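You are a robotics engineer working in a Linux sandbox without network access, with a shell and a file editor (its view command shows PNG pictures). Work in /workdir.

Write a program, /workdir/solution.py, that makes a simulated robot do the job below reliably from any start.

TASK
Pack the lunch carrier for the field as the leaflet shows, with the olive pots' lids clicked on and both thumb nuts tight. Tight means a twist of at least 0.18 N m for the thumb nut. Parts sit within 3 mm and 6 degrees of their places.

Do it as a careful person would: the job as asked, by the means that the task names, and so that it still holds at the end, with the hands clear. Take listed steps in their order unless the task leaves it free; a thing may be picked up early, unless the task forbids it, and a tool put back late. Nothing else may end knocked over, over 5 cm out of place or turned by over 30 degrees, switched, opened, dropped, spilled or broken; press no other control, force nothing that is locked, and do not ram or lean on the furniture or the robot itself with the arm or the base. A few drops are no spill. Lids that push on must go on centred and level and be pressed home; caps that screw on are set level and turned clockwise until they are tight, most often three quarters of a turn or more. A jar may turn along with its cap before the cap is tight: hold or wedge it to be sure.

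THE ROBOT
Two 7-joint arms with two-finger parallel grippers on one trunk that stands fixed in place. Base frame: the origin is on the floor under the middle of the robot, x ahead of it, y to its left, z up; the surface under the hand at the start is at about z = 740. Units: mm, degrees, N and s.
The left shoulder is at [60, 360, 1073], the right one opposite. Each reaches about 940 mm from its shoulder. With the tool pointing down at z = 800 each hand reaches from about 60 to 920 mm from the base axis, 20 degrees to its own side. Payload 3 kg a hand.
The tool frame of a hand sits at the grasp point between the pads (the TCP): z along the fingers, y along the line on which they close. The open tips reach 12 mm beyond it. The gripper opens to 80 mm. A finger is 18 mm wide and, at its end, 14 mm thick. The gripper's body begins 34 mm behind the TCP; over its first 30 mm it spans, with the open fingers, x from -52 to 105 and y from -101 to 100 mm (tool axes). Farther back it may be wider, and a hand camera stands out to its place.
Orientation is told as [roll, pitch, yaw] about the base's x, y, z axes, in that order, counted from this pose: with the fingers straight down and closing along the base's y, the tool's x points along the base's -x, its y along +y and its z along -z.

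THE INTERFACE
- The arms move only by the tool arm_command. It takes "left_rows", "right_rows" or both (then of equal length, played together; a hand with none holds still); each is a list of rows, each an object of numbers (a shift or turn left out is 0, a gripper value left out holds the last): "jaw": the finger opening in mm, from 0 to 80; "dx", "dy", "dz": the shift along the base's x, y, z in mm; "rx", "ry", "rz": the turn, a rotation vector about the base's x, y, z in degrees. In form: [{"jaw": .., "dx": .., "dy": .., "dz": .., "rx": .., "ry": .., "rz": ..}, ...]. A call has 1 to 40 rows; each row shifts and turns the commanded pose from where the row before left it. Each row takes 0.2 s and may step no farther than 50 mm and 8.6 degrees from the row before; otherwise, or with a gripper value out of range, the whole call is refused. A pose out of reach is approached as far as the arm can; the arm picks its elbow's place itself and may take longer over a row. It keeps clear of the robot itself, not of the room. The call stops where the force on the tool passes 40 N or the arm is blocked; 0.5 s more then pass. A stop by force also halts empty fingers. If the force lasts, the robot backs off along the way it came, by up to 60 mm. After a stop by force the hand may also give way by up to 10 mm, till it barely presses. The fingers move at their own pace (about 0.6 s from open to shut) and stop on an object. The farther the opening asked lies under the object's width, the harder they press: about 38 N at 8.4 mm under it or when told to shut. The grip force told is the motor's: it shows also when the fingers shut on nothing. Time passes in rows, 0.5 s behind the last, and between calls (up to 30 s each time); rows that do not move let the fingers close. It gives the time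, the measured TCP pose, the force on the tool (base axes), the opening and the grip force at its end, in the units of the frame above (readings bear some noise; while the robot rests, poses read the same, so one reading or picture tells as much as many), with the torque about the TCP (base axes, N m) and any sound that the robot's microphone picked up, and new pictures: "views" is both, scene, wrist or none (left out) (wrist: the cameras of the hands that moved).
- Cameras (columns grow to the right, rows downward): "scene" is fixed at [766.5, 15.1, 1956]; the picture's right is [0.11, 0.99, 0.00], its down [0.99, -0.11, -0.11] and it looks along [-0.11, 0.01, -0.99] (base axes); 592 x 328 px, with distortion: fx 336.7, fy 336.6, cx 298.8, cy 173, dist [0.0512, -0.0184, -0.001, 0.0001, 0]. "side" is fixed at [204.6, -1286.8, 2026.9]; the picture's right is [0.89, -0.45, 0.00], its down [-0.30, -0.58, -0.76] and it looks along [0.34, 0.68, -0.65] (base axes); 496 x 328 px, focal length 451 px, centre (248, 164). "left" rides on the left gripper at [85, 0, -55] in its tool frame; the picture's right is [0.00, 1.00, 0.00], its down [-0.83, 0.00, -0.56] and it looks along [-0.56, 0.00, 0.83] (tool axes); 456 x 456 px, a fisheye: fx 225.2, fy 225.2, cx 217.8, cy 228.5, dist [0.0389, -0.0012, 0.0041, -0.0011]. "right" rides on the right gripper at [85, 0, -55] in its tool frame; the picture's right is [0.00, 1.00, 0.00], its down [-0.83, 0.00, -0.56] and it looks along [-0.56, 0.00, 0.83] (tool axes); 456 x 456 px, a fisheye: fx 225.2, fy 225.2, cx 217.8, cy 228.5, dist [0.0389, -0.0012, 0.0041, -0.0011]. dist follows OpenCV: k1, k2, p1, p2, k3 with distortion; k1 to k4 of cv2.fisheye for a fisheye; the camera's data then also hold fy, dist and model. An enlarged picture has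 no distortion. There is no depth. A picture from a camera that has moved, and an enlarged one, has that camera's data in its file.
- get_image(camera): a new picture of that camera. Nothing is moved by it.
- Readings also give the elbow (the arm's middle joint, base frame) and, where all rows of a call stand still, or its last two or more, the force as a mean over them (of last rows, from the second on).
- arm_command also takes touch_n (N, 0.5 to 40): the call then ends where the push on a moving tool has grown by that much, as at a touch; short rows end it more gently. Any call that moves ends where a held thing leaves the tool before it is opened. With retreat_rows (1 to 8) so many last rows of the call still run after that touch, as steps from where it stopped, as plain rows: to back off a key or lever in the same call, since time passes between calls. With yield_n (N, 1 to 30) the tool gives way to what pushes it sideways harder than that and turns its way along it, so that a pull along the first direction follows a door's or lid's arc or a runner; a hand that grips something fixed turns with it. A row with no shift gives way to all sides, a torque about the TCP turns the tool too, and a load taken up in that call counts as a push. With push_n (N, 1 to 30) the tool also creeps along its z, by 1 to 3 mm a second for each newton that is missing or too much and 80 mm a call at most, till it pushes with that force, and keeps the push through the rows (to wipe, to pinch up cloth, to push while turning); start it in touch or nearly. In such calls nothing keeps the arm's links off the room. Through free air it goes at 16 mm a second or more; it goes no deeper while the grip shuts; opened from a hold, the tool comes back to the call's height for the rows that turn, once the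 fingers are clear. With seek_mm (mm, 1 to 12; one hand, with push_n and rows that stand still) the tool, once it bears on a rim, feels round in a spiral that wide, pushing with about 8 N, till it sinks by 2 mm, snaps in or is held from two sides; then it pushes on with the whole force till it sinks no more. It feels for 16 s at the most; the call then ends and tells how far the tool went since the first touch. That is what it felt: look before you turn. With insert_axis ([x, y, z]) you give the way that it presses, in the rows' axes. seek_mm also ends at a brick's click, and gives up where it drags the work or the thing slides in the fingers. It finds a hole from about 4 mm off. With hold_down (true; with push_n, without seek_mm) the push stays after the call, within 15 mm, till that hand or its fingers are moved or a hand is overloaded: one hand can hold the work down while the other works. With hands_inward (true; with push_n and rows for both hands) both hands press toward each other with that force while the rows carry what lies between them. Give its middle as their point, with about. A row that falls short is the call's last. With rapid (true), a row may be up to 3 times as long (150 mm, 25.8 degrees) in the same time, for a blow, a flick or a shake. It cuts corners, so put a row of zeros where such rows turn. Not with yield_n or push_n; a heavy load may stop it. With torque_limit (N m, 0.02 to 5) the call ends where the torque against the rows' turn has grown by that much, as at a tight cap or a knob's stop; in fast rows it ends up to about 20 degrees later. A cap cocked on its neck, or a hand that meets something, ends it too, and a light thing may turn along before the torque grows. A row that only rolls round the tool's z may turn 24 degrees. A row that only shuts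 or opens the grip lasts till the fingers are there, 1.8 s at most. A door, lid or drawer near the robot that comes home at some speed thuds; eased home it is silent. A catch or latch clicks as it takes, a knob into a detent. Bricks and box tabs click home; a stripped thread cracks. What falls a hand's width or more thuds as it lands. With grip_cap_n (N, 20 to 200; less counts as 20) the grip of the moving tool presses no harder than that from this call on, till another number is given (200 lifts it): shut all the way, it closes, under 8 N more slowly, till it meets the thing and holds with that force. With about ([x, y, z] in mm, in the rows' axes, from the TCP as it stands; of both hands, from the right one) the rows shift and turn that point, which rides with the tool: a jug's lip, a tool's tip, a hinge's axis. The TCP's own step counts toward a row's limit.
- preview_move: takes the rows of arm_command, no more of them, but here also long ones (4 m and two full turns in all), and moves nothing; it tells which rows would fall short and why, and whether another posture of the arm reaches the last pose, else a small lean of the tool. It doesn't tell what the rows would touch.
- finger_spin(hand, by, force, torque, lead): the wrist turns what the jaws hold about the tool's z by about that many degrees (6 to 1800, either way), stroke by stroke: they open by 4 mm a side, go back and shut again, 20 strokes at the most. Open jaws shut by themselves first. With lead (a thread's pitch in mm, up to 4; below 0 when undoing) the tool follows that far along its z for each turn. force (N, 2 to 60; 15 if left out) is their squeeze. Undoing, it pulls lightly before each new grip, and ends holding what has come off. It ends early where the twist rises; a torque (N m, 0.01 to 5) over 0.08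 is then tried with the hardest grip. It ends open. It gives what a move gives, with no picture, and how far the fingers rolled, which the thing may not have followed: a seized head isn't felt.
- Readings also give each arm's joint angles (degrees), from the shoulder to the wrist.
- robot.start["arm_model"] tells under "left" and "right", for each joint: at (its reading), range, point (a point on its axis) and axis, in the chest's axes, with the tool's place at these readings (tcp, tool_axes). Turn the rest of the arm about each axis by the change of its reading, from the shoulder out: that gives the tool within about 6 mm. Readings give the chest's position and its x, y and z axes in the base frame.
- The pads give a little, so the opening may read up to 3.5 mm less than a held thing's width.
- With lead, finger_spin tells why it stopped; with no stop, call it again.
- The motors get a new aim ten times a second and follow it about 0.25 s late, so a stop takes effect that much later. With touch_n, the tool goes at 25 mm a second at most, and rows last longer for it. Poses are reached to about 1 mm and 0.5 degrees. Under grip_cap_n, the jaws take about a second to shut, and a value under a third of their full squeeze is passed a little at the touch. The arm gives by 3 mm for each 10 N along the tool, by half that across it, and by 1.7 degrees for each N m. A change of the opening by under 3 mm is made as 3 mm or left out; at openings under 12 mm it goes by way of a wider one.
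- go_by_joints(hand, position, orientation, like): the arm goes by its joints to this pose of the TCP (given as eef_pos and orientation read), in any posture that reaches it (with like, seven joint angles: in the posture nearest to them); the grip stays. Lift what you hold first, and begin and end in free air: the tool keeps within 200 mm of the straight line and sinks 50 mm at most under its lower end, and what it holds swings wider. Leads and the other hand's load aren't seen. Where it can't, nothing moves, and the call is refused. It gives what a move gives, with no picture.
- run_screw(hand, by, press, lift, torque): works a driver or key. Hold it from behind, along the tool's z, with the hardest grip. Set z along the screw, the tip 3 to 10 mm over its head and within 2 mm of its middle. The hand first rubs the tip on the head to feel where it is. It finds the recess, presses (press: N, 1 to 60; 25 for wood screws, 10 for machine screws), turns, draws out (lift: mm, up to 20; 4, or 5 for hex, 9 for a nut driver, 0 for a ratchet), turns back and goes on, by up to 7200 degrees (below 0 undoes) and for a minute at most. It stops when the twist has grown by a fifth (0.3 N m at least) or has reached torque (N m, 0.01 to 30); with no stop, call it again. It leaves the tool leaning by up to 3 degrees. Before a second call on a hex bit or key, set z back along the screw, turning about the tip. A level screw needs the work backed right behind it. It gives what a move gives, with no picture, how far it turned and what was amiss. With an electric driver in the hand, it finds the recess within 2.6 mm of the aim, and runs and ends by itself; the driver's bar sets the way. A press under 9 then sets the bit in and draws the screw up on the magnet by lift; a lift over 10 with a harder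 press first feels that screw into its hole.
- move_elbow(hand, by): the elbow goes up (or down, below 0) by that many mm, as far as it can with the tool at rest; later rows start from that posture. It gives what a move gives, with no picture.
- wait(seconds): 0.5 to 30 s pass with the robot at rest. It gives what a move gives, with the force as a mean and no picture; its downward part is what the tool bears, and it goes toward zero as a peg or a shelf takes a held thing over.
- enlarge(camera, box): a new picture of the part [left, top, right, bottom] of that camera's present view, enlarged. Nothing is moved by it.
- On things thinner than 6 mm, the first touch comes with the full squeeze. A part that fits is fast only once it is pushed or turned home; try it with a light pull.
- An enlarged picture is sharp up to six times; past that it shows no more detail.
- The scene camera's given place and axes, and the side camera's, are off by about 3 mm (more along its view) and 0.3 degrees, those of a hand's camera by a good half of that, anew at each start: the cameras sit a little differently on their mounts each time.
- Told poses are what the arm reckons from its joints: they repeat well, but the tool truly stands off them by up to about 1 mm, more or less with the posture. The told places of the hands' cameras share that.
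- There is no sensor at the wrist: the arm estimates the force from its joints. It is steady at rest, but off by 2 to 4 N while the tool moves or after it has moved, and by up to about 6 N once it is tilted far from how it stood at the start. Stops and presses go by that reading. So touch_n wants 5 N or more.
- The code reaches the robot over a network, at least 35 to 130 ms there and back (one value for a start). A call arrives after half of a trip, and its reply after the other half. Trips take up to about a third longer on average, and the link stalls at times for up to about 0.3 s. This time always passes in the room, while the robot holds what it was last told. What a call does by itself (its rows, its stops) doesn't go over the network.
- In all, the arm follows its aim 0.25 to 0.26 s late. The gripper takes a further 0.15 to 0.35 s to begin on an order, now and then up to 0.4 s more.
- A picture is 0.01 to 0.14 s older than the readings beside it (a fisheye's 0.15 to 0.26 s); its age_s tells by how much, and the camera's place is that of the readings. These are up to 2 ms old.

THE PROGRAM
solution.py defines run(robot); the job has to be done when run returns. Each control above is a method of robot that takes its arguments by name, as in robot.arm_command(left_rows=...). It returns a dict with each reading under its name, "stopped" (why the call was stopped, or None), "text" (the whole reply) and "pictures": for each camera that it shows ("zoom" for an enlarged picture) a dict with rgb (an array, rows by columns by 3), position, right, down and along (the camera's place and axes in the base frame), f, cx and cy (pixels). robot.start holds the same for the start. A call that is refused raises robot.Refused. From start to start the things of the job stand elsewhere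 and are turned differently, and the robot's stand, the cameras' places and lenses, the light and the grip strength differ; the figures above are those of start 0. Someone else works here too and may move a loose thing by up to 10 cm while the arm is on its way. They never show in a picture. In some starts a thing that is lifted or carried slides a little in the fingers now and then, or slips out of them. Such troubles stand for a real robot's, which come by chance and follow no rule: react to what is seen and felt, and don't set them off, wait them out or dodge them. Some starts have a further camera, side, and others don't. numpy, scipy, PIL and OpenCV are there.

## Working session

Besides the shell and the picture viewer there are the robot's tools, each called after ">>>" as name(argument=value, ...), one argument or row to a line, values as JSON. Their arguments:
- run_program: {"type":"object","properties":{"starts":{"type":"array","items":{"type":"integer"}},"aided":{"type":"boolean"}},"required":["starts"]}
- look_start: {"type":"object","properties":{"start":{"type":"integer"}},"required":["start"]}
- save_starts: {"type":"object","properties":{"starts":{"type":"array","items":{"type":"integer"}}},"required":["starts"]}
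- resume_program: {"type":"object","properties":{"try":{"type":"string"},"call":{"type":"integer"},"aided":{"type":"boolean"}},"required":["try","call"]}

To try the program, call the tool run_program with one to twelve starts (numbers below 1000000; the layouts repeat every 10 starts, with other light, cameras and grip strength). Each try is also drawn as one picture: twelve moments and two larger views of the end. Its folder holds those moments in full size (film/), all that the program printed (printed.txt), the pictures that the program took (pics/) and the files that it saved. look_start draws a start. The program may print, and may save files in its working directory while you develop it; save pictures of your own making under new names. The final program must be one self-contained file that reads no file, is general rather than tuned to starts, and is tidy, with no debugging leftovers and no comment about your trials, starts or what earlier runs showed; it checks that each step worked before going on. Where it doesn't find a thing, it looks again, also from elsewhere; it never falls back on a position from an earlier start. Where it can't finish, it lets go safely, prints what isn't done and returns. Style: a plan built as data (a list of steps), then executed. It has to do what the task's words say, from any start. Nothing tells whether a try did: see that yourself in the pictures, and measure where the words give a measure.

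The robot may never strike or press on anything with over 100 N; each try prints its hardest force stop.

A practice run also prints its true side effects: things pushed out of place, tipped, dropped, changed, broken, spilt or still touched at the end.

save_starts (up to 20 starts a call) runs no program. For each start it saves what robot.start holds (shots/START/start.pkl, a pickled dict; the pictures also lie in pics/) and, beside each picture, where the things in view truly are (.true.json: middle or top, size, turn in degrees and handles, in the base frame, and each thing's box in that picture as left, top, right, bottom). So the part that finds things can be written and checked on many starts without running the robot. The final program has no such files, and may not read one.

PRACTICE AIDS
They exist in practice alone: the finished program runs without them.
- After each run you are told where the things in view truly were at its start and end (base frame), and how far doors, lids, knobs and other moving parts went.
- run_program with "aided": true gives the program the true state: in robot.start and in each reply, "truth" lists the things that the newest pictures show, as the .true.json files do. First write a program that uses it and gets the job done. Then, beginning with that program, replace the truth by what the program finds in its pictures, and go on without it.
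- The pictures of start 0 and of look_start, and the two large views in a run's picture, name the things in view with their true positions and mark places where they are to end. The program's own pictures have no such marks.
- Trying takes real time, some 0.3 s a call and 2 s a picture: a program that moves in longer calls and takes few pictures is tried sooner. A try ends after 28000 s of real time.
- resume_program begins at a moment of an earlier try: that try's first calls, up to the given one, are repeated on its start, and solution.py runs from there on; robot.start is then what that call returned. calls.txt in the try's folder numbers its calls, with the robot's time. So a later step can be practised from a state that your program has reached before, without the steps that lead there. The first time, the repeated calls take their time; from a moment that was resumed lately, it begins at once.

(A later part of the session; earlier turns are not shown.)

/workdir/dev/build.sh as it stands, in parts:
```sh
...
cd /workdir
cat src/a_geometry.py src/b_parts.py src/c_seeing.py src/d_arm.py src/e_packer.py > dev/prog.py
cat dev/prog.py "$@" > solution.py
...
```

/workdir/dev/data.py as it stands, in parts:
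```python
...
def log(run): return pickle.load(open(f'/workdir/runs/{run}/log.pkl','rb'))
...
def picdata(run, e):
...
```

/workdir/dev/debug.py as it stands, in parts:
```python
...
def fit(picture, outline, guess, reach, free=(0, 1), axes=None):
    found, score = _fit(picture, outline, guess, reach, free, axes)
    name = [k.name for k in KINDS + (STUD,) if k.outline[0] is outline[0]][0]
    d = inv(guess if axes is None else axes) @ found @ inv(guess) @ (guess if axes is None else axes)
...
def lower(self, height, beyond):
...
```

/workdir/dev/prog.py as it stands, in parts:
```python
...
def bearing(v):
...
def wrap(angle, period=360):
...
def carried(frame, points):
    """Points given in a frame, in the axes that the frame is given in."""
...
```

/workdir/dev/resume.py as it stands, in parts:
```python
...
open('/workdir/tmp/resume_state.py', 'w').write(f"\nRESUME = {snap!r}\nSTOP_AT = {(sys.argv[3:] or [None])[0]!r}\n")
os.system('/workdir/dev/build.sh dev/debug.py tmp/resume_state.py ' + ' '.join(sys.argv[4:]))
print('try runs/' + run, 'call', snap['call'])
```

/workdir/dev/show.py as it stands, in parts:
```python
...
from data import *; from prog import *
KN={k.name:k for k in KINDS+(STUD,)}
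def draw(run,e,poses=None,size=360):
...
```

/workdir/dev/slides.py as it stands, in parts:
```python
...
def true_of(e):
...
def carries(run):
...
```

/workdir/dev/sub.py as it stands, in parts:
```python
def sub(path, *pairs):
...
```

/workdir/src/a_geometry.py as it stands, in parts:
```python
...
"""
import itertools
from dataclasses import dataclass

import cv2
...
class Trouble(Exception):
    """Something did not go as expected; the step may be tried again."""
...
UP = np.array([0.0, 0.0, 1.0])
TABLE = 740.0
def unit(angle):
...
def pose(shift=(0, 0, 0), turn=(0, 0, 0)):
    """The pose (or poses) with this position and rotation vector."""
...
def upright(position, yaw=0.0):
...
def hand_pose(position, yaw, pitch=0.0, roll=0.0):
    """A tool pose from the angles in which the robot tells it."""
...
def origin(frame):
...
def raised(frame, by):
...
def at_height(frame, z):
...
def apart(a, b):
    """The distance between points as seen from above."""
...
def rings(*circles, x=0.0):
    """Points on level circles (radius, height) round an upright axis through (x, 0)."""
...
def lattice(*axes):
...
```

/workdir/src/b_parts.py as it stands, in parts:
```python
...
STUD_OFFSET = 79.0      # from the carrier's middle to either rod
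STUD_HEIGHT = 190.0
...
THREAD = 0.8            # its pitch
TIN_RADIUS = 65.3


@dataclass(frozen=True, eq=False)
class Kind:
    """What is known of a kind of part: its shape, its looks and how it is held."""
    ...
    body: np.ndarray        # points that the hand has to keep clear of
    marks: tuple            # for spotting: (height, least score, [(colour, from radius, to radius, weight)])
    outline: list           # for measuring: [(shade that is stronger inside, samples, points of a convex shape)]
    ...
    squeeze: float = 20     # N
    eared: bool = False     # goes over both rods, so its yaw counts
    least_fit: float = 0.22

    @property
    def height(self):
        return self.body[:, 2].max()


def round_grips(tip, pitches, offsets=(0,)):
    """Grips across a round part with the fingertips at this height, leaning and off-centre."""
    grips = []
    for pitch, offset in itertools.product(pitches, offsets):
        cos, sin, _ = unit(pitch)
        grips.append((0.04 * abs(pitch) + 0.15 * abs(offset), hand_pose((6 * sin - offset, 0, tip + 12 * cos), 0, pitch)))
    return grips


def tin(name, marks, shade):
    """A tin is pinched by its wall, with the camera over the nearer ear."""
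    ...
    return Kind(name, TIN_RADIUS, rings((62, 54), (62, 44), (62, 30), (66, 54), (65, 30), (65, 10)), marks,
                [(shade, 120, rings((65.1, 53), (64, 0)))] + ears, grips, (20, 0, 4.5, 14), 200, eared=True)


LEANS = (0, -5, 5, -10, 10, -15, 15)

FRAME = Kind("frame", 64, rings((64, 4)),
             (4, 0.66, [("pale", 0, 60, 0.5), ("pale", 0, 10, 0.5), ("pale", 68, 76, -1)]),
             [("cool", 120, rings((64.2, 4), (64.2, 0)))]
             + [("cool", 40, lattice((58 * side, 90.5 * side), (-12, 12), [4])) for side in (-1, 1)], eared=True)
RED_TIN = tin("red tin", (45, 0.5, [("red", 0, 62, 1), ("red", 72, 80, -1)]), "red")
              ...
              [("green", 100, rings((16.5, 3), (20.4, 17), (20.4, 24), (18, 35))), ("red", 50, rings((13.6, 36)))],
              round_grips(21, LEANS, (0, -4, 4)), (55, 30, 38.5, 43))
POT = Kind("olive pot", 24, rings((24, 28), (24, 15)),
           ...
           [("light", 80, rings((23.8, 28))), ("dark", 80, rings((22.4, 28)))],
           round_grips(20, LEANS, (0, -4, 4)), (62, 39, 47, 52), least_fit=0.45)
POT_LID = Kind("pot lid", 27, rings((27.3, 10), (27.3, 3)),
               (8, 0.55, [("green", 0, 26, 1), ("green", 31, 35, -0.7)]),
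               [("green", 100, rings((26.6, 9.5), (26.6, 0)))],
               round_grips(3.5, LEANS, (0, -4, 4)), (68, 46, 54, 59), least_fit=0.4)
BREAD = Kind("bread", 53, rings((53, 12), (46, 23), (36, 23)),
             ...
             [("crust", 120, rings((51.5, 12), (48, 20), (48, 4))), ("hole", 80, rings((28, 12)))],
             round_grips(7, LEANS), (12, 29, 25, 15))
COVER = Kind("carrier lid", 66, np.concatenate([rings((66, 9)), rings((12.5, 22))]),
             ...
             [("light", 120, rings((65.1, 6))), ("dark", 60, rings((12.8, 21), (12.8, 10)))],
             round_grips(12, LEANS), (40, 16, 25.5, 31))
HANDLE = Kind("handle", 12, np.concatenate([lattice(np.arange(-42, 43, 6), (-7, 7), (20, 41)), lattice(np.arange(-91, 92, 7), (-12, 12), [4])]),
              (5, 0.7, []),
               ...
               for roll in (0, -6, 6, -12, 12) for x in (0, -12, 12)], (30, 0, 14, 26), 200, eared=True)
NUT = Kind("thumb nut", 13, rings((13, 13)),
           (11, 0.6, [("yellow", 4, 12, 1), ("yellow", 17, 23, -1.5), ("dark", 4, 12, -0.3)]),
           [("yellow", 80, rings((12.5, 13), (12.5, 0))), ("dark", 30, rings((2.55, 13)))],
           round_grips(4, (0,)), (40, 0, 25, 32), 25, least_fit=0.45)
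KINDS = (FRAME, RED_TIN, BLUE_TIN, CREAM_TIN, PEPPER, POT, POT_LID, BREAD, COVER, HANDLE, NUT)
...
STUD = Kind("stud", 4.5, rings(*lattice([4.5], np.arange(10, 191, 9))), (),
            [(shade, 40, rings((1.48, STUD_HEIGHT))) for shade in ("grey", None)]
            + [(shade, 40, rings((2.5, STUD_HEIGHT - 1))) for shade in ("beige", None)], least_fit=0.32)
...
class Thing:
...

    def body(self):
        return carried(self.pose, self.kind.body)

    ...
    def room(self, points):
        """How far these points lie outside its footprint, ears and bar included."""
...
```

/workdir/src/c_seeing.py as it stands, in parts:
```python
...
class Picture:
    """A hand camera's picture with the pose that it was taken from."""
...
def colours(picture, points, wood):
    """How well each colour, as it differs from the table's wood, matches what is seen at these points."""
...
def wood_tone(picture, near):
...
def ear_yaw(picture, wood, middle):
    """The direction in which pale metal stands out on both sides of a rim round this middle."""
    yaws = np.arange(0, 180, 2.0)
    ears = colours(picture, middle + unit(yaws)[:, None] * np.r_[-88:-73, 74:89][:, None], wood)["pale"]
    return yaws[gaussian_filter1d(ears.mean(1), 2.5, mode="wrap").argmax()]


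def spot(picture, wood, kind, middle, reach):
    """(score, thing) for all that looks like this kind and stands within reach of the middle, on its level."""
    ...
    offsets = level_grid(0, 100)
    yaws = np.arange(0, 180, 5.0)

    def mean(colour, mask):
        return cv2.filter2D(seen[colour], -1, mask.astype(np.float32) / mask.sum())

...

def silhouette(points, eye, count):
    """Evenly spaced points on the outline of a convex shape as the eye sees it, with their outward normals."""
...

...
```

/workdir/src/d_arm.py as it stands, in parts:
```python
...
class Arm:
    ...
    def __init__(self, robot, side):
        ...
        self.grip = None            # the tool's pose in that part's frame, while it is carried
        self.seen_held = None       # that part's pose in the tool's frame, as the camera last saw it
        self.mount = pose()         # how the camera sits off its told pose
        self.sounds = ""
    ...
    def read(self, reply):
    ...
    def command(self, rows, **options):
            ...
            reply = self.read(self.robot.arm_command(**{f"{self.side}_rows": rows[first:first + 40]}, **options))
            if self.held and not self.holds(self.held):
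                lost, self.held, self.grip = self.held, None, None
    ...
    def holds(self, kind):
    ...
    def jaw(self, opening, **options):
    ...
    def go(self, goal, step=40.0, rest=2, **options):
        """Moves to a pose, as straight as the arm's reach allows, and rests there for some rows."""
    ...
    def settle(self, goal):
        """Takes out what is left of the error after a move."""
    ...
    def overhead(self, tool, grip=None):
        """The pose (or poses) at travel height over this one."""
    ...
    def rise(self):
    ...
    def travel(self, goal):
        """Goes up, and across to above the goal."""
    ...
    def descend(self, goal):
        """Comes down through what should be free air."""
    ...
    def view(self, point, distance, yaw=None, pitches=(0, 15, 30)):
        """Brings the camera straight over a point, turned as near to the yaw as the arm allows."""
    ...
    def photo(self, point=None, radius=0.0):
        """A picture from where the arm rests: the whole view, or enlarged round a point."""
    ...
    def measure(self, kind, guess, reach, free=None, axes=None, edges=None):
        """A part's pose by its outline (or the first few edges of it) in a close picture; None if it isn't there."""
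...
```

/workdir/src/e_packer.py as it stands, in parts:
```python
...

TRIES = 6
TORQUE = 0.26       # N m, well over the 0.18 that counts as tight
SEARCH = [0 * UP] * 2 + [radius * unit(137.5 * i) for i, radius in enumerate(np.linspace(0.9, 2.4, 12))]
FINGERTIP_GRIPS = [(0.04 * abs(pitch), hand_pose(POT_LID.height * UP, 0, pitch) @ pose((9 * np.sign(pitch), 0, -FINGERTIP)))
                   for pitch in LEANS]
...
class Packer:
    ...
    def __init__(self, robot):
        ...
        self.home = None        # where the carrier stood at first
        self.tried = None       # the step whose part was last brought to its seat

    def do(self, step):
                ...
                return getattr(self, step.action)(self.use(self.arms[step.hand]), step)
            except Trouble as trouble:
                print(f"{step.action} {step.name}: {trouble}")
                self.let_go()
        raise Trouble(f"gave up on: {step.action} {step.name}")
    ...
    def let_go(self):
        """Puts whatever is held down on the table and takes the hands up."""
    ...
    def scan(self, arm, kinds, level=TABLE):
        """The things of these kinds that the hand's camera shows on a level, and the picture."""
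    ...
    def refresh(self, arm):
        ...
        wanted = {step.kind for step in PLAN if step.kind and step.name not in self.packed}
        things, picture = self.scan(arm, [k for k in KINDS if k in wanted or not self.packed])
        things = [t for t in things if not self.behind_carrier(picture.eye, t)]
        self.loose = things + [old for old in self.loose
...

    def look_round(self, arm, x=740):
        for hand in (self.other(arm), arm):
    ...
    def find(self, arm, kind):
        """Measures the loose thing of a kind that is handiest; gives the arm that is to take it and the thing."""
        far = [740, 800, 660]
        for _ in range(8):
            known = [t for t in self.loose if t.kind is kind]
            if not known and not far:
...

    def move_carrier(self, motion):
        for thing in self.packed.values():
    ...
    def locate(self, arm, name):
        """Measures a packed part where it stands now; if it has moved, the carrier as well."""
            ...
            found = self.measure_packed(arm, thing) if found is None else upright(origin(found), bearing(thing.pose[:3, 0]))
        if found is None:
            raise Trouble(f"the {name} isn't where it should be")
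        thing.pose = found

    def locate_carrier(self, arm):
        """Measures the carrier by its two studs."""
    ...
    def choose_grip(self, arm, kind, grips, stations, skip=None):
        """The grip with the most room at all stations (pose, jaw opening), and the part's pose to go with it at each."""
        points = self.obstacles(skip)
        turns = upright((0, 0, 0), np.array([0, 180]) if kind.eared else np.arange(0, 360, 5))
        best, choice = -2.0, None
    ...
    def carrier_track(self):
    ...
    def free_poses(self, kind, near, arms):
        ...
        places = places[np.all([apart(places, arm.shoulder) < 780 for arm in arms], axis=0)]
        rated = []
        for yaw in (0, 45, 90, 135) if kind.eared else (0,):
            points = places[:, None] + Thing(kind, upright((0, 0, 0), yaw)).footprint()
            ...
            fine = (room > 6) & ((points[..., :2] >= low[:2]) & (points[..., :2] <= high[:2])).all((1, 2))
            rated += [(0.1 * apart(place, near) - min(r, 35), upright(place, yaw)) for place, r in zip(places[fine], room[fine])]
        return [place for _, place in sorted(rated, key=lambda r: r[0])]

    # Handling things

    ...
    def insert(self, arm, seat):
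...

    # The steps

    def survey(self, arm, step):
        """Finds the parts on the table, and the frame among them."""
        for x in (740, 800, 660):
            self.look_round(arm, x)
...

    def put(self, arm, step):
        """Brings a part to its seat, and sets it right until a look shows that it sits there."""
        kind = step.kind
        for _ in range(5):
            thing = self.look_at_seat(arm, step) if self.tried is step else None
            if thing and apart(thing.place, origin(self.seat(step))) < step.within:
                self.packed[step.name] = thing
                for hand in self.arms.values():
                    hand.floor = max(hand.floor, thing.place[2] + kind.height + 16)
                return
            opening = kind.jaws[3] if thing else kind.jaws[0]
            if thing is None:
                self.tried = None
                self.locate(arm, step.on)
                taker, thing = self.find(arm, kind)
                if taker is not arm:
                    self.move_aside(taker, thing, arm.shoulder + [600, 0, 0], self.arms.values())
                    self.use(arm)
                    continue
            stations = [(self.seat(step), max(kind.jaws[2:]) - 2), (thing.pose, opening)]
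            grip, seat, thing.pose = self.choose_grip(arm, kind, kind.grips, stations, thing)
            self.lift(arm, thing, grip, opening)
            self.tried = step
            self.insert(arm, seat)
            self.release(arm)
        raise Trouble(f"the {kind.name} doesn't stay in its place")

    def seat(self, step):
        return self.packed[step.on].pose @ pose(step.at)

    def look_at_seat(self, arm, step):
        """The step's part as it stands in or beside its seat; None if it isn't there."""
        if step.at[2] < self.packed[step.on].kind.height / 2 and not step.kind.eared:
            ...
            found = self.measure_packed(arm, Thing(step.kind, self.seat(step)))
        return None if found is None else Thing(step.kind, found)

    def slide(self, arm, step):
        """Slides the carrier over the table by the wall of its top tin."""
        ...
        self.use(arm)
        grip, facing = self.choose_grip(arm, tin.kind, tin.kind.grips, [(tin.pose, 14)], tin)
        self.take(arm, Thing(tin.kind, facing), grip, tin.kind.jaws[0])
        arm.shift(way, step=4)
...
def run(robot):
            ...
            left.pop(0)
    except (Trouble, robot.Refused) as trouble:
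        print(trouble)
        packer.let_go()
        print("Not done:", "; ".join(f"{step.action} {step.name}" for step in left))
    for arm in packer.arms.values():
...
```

View /workdir/tmp/m.png

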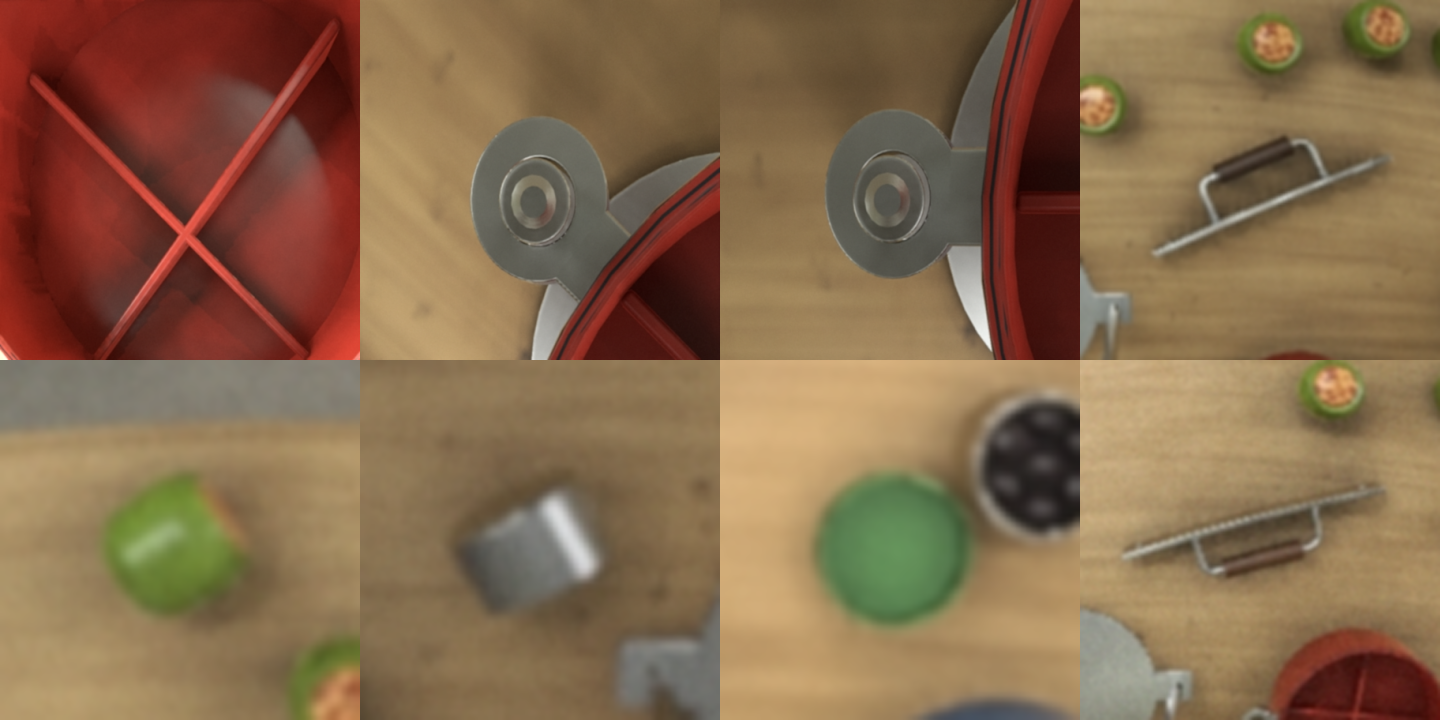

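```bash
cd /workdir && python3 - <<'E'
import sys; sys.path.insert(0,'dev')
from slides import *
for run in ('024_start29','024_start24'):
  for c in carries(run):
    if (c[0]['name'] in ('pot lid','blue tin','cream tin') and run[-1]=='9' and len(c)>2) or (c[0]['name']=='bread' and run[-1]=='4'):
        print(run,c[0]['name'])
        for e in c[:7]:
            o=true_of(e)
            if o: print('  p%d'%e['npic'],carried(inv(e['axes']),o['centre']),'tilt',o['tilt'],'foot',o['foot_top_z'],'yaw-hand %.0f'%wrap(o['yaw']-bearing(e['axes'][:3,1]),180),'seen',carried(inv(e['axes']),carried(e['found'],[0,0,o['size'][2]/2])),'%.2f'%e['score'])
E
grep -A14 "== put bread" runs/024_start24/dbg.txt | sed 's/stop: stopped in row.*touch/touch/; s/yaw [-0-9.]* d \[[^]]*\]//' | cut -c1-130; grep -h -B3 -A6 "has been moved" runs/024_start2[12367]/dbg.txt | grep "fit.*err" | grep -v "stud\|lunch" | sed 's/yaw [-0-9.]* d \[[^]]*\]//' | cut -c1-100
```

```text
024_start29 blue tin
  p78 [ -1.  -63.7  21.7] tilt 0 foot [740.0, 794.0] yaw-hand 66 seen [ -0.9 -63.5  22.7] 0.45
  p79 [ -0.5 -63.7  22.2] tilt 1 foot [891.0, 947.0] yaw-hand 66 seen [ -0.4 -63.5  23.6] 0.44
  p80 [ -1.4 -63.4  21.5] tilt 0 foot [882.0, 938.0] yaw-hand 66 seen [ -0.7 -63.5  23. ] 0.42
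024_start29 pot lid
  p112 [-2.5 -0.1 11.7] tilt 0 foot [740.0, 750.0] yaw-hand -52 seen [-3.4  0.  12.3] 0.64
  p113 [-2.2 -1.1 11.3] tilt 1 foot [849.0, 859.0] yaw-hand -47 seen [-3.1 -0.  11.9] 0.66
  p114 [-1.2 -0.6 14.3] tilt 0 foot [831.0, 841.0] yaw-hand -46 seen [-1.9  0.  14.2] 0.71
  p115 [-1.4 -0.7 13.7] tilt 0 foot [832.0, 842.0] yaw-hand -46 seen [-2.1 -0.  14.3] 0.69
  p116 [-0.9 -0.7 13.7] tilt 0 foot [836.0, 846.0] yaw-hand -46 seen [-1.9  0.  14. ] 0.67
  p117 [-1.6  0.1 13.8] tilt 4 foot [831.0, 846.0] yaw-hand -46 seen [-2.4  0.  13.8] 0.71
  p118 [-0.4 -0.5 13.5] tilt 0 foot [831.0, 841.0] yaw-hand -45 seen [-1.8 -0.  13.5] 0.70
024_start29 pot lid
  p137 [-2.3  1.6 11.2] tilt 0 foot [740.0, 750.0] yaw-hand -20 seen [-2.3 -0.  11.6] 0.61
  p138 [-1.3 -0.2 11.3] tilt 0 foot [848.0, 859.0] yaw-hand -20 seen [-1.9 -0.  11.4] 0.66
  p139 [-0.5 -0.5 10.8] tilt 4 foot [833.0, 848.0] yaw-hand -20 seen [-1.9  0.  10.9] 0.56
  p140 [-0.6 -0.5 10.9] tilt 6 foot [830.0, 848.0] yaw-hand -19 seen [-2.   0.  10.9] 0.69
024_start29 cream tin
  p147 [-0.8 63.1 21.7] tilt 0 foot [740.0, 794.0] yaw-hand -56 seen [ 0.5 63.5 20. ] 0.40
  p148 [-0.3 63.5 22.2] tilt 1 foot [890.0, 946.0] yaw-hand -56 seen [ 0.5 63.5 15.5] 0.18
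  p149 [-1.  63.  21.8] tilt 1 foot [883.0, 939.0] yaw-hand -56 seen [ 0.4 63.5 15.4] 0.19
024_start24 bread
  p38 [0.6 0.4 7. ] tilt 0 foot [740.0, 764.0] yaw-hand 78 seen [ 4.  -0.   7.3] 0.30
024_start24 bread
  p127 [-1.3  0.1  7.2] tilt 0 foot [740.0, 764.0] yaw-hand -82 seen [-2.8 -0.   8.3] 0.24
  p128 [-1.2  0.1  6.6] tilt 0 foot [877.0, 902.0] yaw-hand -81 seen [-1.7 -0.   5.3] 0.32
024_start24 bread
  p134 [ 0.2 -0.5  6.9] tilt 0 foot [852.0, 876.0] yaw-hand -81 seen [-1.9 -0.   5.8] 0.26
  p135 [ 0.  -0.1  6. ] tilt 0 foot [877.0, 902.0] yaw-hand -82 seen [-1.5  0.   5.6] 0.27
== put bread (move 353)
  #476 p121 fit cream tin 0.65 at [779.2   4.5 845. ]  | err [0.2 0.5 0. ] yaw -94.0 tilt 0
  #478 p122 fit stud 0.55 at [783.1  83.  740. ] 
  #480 p123 fit stud 0.62 at [773. -75. 740.] 
  #483 p125 fit bread 0.33 at [625.4 -74.1 740. ]  | err [ 0.4 -1.1  0. ] yaw -106.0 tilt 0
  grip bread [([66.0, -5.0, -0.0], 4.1), ([65.0, -5.0, 0.0], 45.3)]
  #487 p126 fit bread 0.29 at [624.1 -72.5 740. ]  | err [-0.9  0.5  0. ] yaw -106.0 tilt 0
  #491 p127 hand bread 0.24 at [627.4 -70.3 739.2]  | err [ 1.4  2.7 -0.8] yaw -107.0 tilt 0
  #496 p128 hand bread 0.32 at [780.1   6.1 879.4]  | err [0.1 0.1 2.4] yaw -105.0 tilt 0
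    touch [[779.2, 4.0, 871.0]] [[-0.4, 0.0, 0.7]]
  lowered: left -0.1 side [ 0.3 -0.2] F [-0.4  0.   0.7] gap 24.8
  #507 p129 fit cream tin 0.66 at [779.3   3.9 845. ]  | err [ 0.3 -0.1 -0. ] yaw -94.0 tilt 0
  #509 p130 fit bread 0.31 at [779.6   6.9 852. ]  | err [ 0.6 -0.1 -0. ] yaw -110.0 tilt 0
  #511 p131 fit stud 0.54 at [782.9  83.  740. ] 
  #513 p132 fit stud 0.50 at [772.9 -74.5 740. ] 
  #66 p30 fit red tin 0.67 at [891.1 228.3 740. ]  | err [0.1 0.3 0. ] yaw -90.0 tilt 0
  #81 p36 fit red tin 0.66 at [798.  220.3 740. ]  | err [0.  0.3 0. ] yaw -89.0 tilt 0
  #85 p37 fit red tin 0.47 at [797.5 220.7 740. ]  | err [-0.5  0.7  0. ] yaw -89.0 tilt 0
  #66 p30 fit red tin 0.66 at [852.  233.3 740. ]  | err [0.  0.3 0. ] yaw -81.0 tilt 0
  #91 p40 fit red tin 0.65 at [909.5 292.6 740. ]  | err [0.5 0.6 0. ] yaw -80.0 tilt 0
  #134 p43 fit pepper 0.65 at [611. 136. 740.]  | err [1. 1. 0.] yaw -61.0 tilt 0
  #142 p45 fit red tin 0.52 at [761.8   1.2 745. ]  | err [0.8 1.2 0. ] yaw -88.0 tilt 0
  #147 p48 fit pepper 0.65 at [598.1 193.  740. ]  | err [1.1 1.  0. ] yaw -67.0 tilt 0
  #151 p49 fit pepper 0.50 at [598.  193.2 740. ]  | err [1.  1.2 0. ] yaw -67.0 tilt 0
  #656 p171 fit thumb nut 0.80 at [590.5 203.  740. ]  | err [ 0.5 -0.   0. ] yaw -47.0 tilt 0
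  #670 p176 fit thumb nut 0.81 at [612.3 136.5 740. ]  | err [ 0.3 -0.5  0. ] yaw -41.0 tilt 0
  #675 p177 fit thumb nut 0.79 at [612.9 136.9 740. ]  | err [ 0.9 -0.1  0. ] yaw -41.0 tilt 0
  #368 p104 fit pot lid 0.78 at [ 620.4 -290.   740. ]  | err [0.4 1.  0. ] yaw -92.0 tilt 0
  #376 p106 fit olive pot 0.91 at [763.  -29.2 802. ]  | err [ 0.  -0.2  0. ] yaw -87.0 tilt 0
  #381 p109 fit pot lid 0.79 at [ 572.5 -212.5  740. ]  | err [0.5 0.5 0. ] yaw -94.0 tilt 0
  #385 p110 fit pot lid 0.70 at [ 572.4 -212.6  740. ]  | err [0.4 0.4 0. ] yaw -94.0 tilt 0
```

```bash
cd /workdir && cp -r src tmp/src_024 && cd dev && python3 - <<'E'
import re
from sub import sub
s=open('../src/b_parts.py').read()
s=re.sub(r'\("(\w+)", (\d+), (\d+), (-?[\d.]+)\)', r'("\1", band(\2, \3), \4)', s)
open('../src/b_parts.py','w').write(s)
sub('b_parts.py',
('[(colour, from radius, to radius, weight)])','[(colour, region, weight)])'),
('''    eared: bool = False     # goes over both rods, so its yaw counts
    least_fit: float = 0.22
''','''    fold: int = 72          # in how many turns about its axis it looks the same
    least_fit: float = 0.22
    fallen: "Kind" = None   # the same part lying on its side

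    @property
    def eared(self):
        """Whether it spans both rods, so that its yaw counts."""
        return self.fold <= 2
'''),
('''def round_grips(''','''def band(inner, outer):
    return lambda x, y: (np.hypot(x, y) >= inner) & (np.hypot(x, y) <= outer)


def strip(inner, outer, low, high):
    return lambda x, y: (abs(x) >= inner) & (abs(x) <= outer) & (y >= low) & (y <= high)


def lean_cost(angle):
    return 0.04 * abs(angle) + (angle / 21) ** 4


def round_grips('''),
('(0.04 * abs(pitch) + 0.15 * abs(offset),','(lean_cost(pitch) + 0.15 * abs(offset),'),
('def round_grips(tip, pitches, offsets=(0,)):','def round_grips(tip, offsets=(0,)):'),
('itertools.product(pitches, offsets)','itertools.product(LEANS, offsets)'),
('''LEANS = (0, -5, 5, -10, 10, -15, 15)

''',''),
('TIN_RADIUS = 65.3\n','TIN_RADIUS = 65.3\nLEANS = (0, -5, 5, -10, 10, -15, 15, -22, 22, -28, 28)     # of the hand, to make room for it\n'),
('200, eared=True)\n\n\nFRAME','200, fold=2)\n\n\nFRAME'),
('for side in (-1, 1)], eared=True)','for side in (-1, 1)], fold=2)'),
('round_grips(21, LEANS, ','round_grips(21, '),('round_grips(20, LEANS, ','round_grips(20, '),('round_grips(3.5, LEANS, ','round_grips(3.5, '),
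('round_grips(7, LEANS)','round_grips(7)'),('round_grips(12, LEANS)','round_grips(12)'),('round_grips(4, (0,))','round_grips(4)'),
(('HANDLE = Kind("handle"','NUT = Kind('),'''BAR = lattice(np.arange(-91, 92, 7), (-12, 12), (0, 4))
WOOD = np.concatenate([7 * unit(np.arange(0, 360, 30))[:, [2, 0, 1]] + [x, 0, 34.5] for x in (-27, -9, 9, 27)])
ON_SIDE = pose((0, 34.2, 11.8), (98, 0, 0))
FALLEN_HANDLE = Kind("fallen handle", 38, carried(ON_SIDE, np.concatenate([BAR, WOOD])),
                     (10, 0.6, [("dark", strip(0, 24, -4, 4), 0.7), ("dark", strip(0, 24, -22, -14), -0.7),
                                ("cool", strip(0, 86, 30, 34), 0.6), ("cool", strip(50, 86, 0, 16), -0.6)]),
                     [("cool", 120, carried(ON_SIDE, BAR)), ("dark", 80, carried(ON_SIDE, WOOD))],
                     [(0.1 * abs(x), hand_pose((x, 0, 14), yaw)) for yaw in (0, 180) for x in (0, -12, 12)],
                     (22, 0, 14, 30), 200, fold=1, least_fit=0.35)
HANDLE = Kind("handle", 12, np.concatenate([BAR, WOOD, lattice((-41, 41), [0], (15, 30))]),
              (5, 0.7, [("cool", strip(45, 90, -11, 11), 1), ("cool", strip(0, 100, 16, 24), -0.6),
                        ("cool", strip(0, 100, -24, -16), -0.6), ("cool", strip(94, 100, -16, 16), -0.1)]),
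              [("cool", 160, BAR)] + [("warm", 16, rings((2.9, 4), x=x)) for x in (-STUD_OFFSET, STUD_OFFSET)],
              [(lean_cost(roll) + 0.1 * abs(x), hand_pose((x, 0, 34), 0, 0, roll) @ pose(-4 * UP))
               for roll in LEANS for x in (0, -10, 10, -19, 19)],
              (30, 0, 14, 26), 200, fold=2, least_fit=0.35, fallen=FALLEN_HANDLE)
'''),
('''    def body(self):''','''    @property
    def opening(self):
        """Of the jaws that come for it: wide on the table, narrow in the carrier."""
        return self.kind.jaws[0 if self.place[2] < TABLE + 2 else 3]

    def body(self):'''))
sub('c_seeing.py',
(('    yaws = np.arange(0, 180, 5.0)\n\n    def mean','def silhouette'),'''    yaws = [0.0] if kind.radius > 60 or not kind.eared else np.arange(0, 360 / kind.fold, 5)

    def mean(colour, mask):
        return cv2.filter2D(seen[colour], -1, mask.astype(np.float32) / mask.sum())

    scores = np.array([sum(weight * mean(colour, region(offsets @ unit(yaw), offsets @ unit(yaw + 90)))
                           for colour, region, weight in marks) for yaw in yaws])
    score = scores.max(0)
    found = []
    for i, j in np.argwhere((score == cv2.dilate(score, np.ones((13, 13)))) & (score > least) & (apart(cells, middle) < reach)):
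        yaw = ear_yaw(picture, wood, cells[i, j]) if kind.eared and len(yaws) == 1 else yaws[scores[:, i, j].argmax()]
        found.append((score[i, j], Thing(kind, upright(cells[i, j] - height * UP, yaw))))
    return found


'''),
('''    """The direction in which pale metal stands out on both sides of a rim round this middle."""
    yaws = np.arange(0, 180, 2.0)
    ears = colours(picture, middle + unit(yaws)[:, None] * np.r_[-88:-73, 74:89][:, None], wood)["pale"]
''','''    """The direction in which metal stands out on both sides of a rim round this middle."""
    yaws = np.arange(0, 180, 2.0)
    ears = colours(picture, middle + unit(yaws)[:, None] * np.r_[-88:-73, 74:89][:, None], wood)["pale"]
'''))
sub('d_arm.py',
('''        self.seen_held = None       # that part's pose in the tool's frame, as the camera last saw it
''',''),
('''            if self.held and not self.holds(self.held):''','''            if self.held and (not self.holds(self.held) or "left the tool" in (reply["stopped"] or "")):'''))
sub('e_packer.py',
('TRIES = 6','TRIES = 8'),
('np.linspace(0.9, 2.4, 12)','np.linspace(0.9, 2.2, 9)'),
('[(0.04 * abs(pitch), hand_pose(POT_LID','[(lean_cost(pitch), hand_pose(POT_LID'),
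('''        self.tried = None       # the step whose part was last brought to its seat
''','''        self.astray = []        # kinds of the parts that were taken up and not seen to arrive
'''),
('''            except Trouble as trouble:
                print(f"{step.action} {step.name}: {trouble}")''','''            except (Trouble, self.robot.Refused) as trouble:
                print(f"{step.action} {step.name}: {trouble}")'''),
('''            except Trouble as trouble:
                print(f"letting go''','''            except (Trouble, self.robot.Refused) as trouble:
                print(f"letting go'''),
('''        things, picture = self.scan(arm, [k for k in KINDS if k in wanted or not self.packed])
''','''        fallen = {kind.fallen for kind in self.astray if kind.fallen}
        things, picture = self.scan(arm, [k for k in KINDS if k in wanted or not self.packed] + list(fallen))
'''),
('far = [740, 800, 660]','far = list(LOOKOUTS)'),
('for x in (740, 800, 660):','for x in LOOKOUTS:'),
('def look_round(self, arm, x=740):','def look_round(self, arm, x):'),
('SEARCH = [','LOOKOUTS = (740, 640, 775)      # how far ahead the hands go to look over the table\nSEARCH = ['),
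('known = [t for t in self.loose if t.kind is kind]','known = [t for t in self.loose if t.kind in (kind, kind.fallen)]'),
('''    def move_carrier(self''','''    def seek_on_carrier(self, arm, step):
        """A part that has fallen into the carrier, on top of it or on to its rods; None if there is none."""
        kind = step.kind
        middle = at_height(self.packed["frame"].pose, origin(self.seat(step))[2])
        if kind.eared:
            hanging = lattice(np.arange(10, self.entry_height(kind, middle), 12), (-8, 0, 8))
            guesses = [*upright(0 * UP, np.arange(-80, 81, 10)), *(pose(z * UP, (0, tilt, 0)) for z, tilt in hanging)]
        else:
            span = 80 if kind is NUT else 20 if kind.radius > 50 else 40
            guesses = pose(lattice(np.arange(-span, span + 1, 20), np.arange(-40, 41, 20), (0, -22)))
        top = origin(at_height(middle, TABLE + STUD_HEIGHT))
        arm.view(top, 220)
        picture = arm.photo(top, 100)
        others = [t for t in self.packed.values() if t.kind is kind]
        fits = [fit(picture, kind.outline, middle @ guess, 14, (0, 1, 5 if kind.eared else 2)) for guess in guesses]
        found, score = max((f for f in fits if all(t.room(origin(f[0])) > 0 for t in others)), key=lambda f: f[1])
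        if score > 0.8 * kind.least_fit:
            arm.view(carried(found, kind.height * UP), 110 + 2 * max(kind.radius, 60 * kind.eared))
            found = arm.measure(kind, found, 8, (0, 1, 2, 4, 5) if kind.eared else (0, 1, 2))
            return None if found is None else Thing(kind, found)
        return None

    def move_carrier(self'''),
('np.array([0, 180]) if kind.eared else np.arange(0, 360, 5))','np.arange(0, 360, 360 / kind.fold))'),
('''            rated += [(0.1 * apart(place, near) - min(r, 35), upright(place, yaw)) for place, r in zip(places[fine], room[fine])]
''','''            rated += [(cost, upright(place, yaw)) for place, cost in zip(places[fine], (costs - room.clip(max=35))[fine])]
'''),
('''        rated = []
''','''        costs = 0.1 * apart(places, near) - 0.3 * np.min([t.room(places) for t in self.carrier_track()], axis=0).clip(max=100)
        rated = []
'''),
(('    # Handling things','    # The steps'),'''    def free_place(self, arm, near, arms, attitude=pose()):
        """A free pose on the table at which the hand has room to let go of the held part."""
        kind = arm.held
        for place in self.free_poses(kind, near, arms)[:240:4]:
            with suppress(Trouble):
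                _, turned = self.choose_grip(arm, kind, [(0, arm.grip)], [(place @ attitude, max(kind.jaws[2:]))])
                return turned @ inv(attitude)
        raise Trouble(f"there is no free place for the {kind.name}")

    # Handling things

    def take(self, arm, thing, grip):
        """Grips a thing where it stands, after a last look that it is still there."""
        kind, tool = thing.kind, thing.pose @ grip
        arm.travel(tool)
        arm.sounds = ""
        arm.jaw(thing.opening)
        arm.descend(raised(tool, 30))
        if thing in self.loose:
            seen = arm.measure(kind, thing.pose, 8)
            if seen is None or apart(origin(seen), thing.place) > 4:
                raise Trouble(f"the {kind.name} has been moved")
        arm.descend(tool)
        arm.settle(tool)
        arm.jaw(kind.jaws[1], grip_cap_n=kind.squeeze)
        if not arm.holds(kind):
            arm.jaw(thing.opening)
            raise Trouble(f"the fingers haven't got the {kind.name}")
        arm.held = kind

    def lift(self, arm, thing, grip):
        """Takes a thing up; one that hangs crooked on the rods is set level first."""
        self.take(arm, thing, grip)
        self.loose = [t for t in self.loose if t is not thing]
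        self.astray.append(thing.kind)
        arm.grip = grip
        if thing.pose[2, 2] < 0.9999:
            top = thing.kind.height * UP
            arm.settle(upright(carried(thing.pose, top) - top, bearing(thing.pose[:3, 0])) @ grip)
        arm.rise()

    def allow_for_sliding(self, arm):
        """Looks at the held part, and corrects the grip if it has slid in the fingers."""
        expected = arm.pose @ inv(arm.grip)
        seen = arm.measure(arm.held, expected, 9, (0, 2, 4), arm.pose)
        if seen is not None and norm(origin(seen - expected)) > 1.8:
            arm.grip = inv(seen) @ arm.pose

    @staticmethod
    def entry_height(kind, seat):
        """How far over its seat a part is still clear of what guides it there."""
        if not kind.eared:
            return 25
        return TABLE + STUD_HEIGHT + 8 - (0 if kind is HANDLE else 43) - origin(seat)[2]

    def insert(self, arm, seat):
        """Lowers the held part into its seat, feeling round where it catches on the way."""
        kind = arm.held
        arm.travel(seat @ arm.grip)
        arm.descend(raised(seat @ arm.grip, self.entry_height(kind, seat)))
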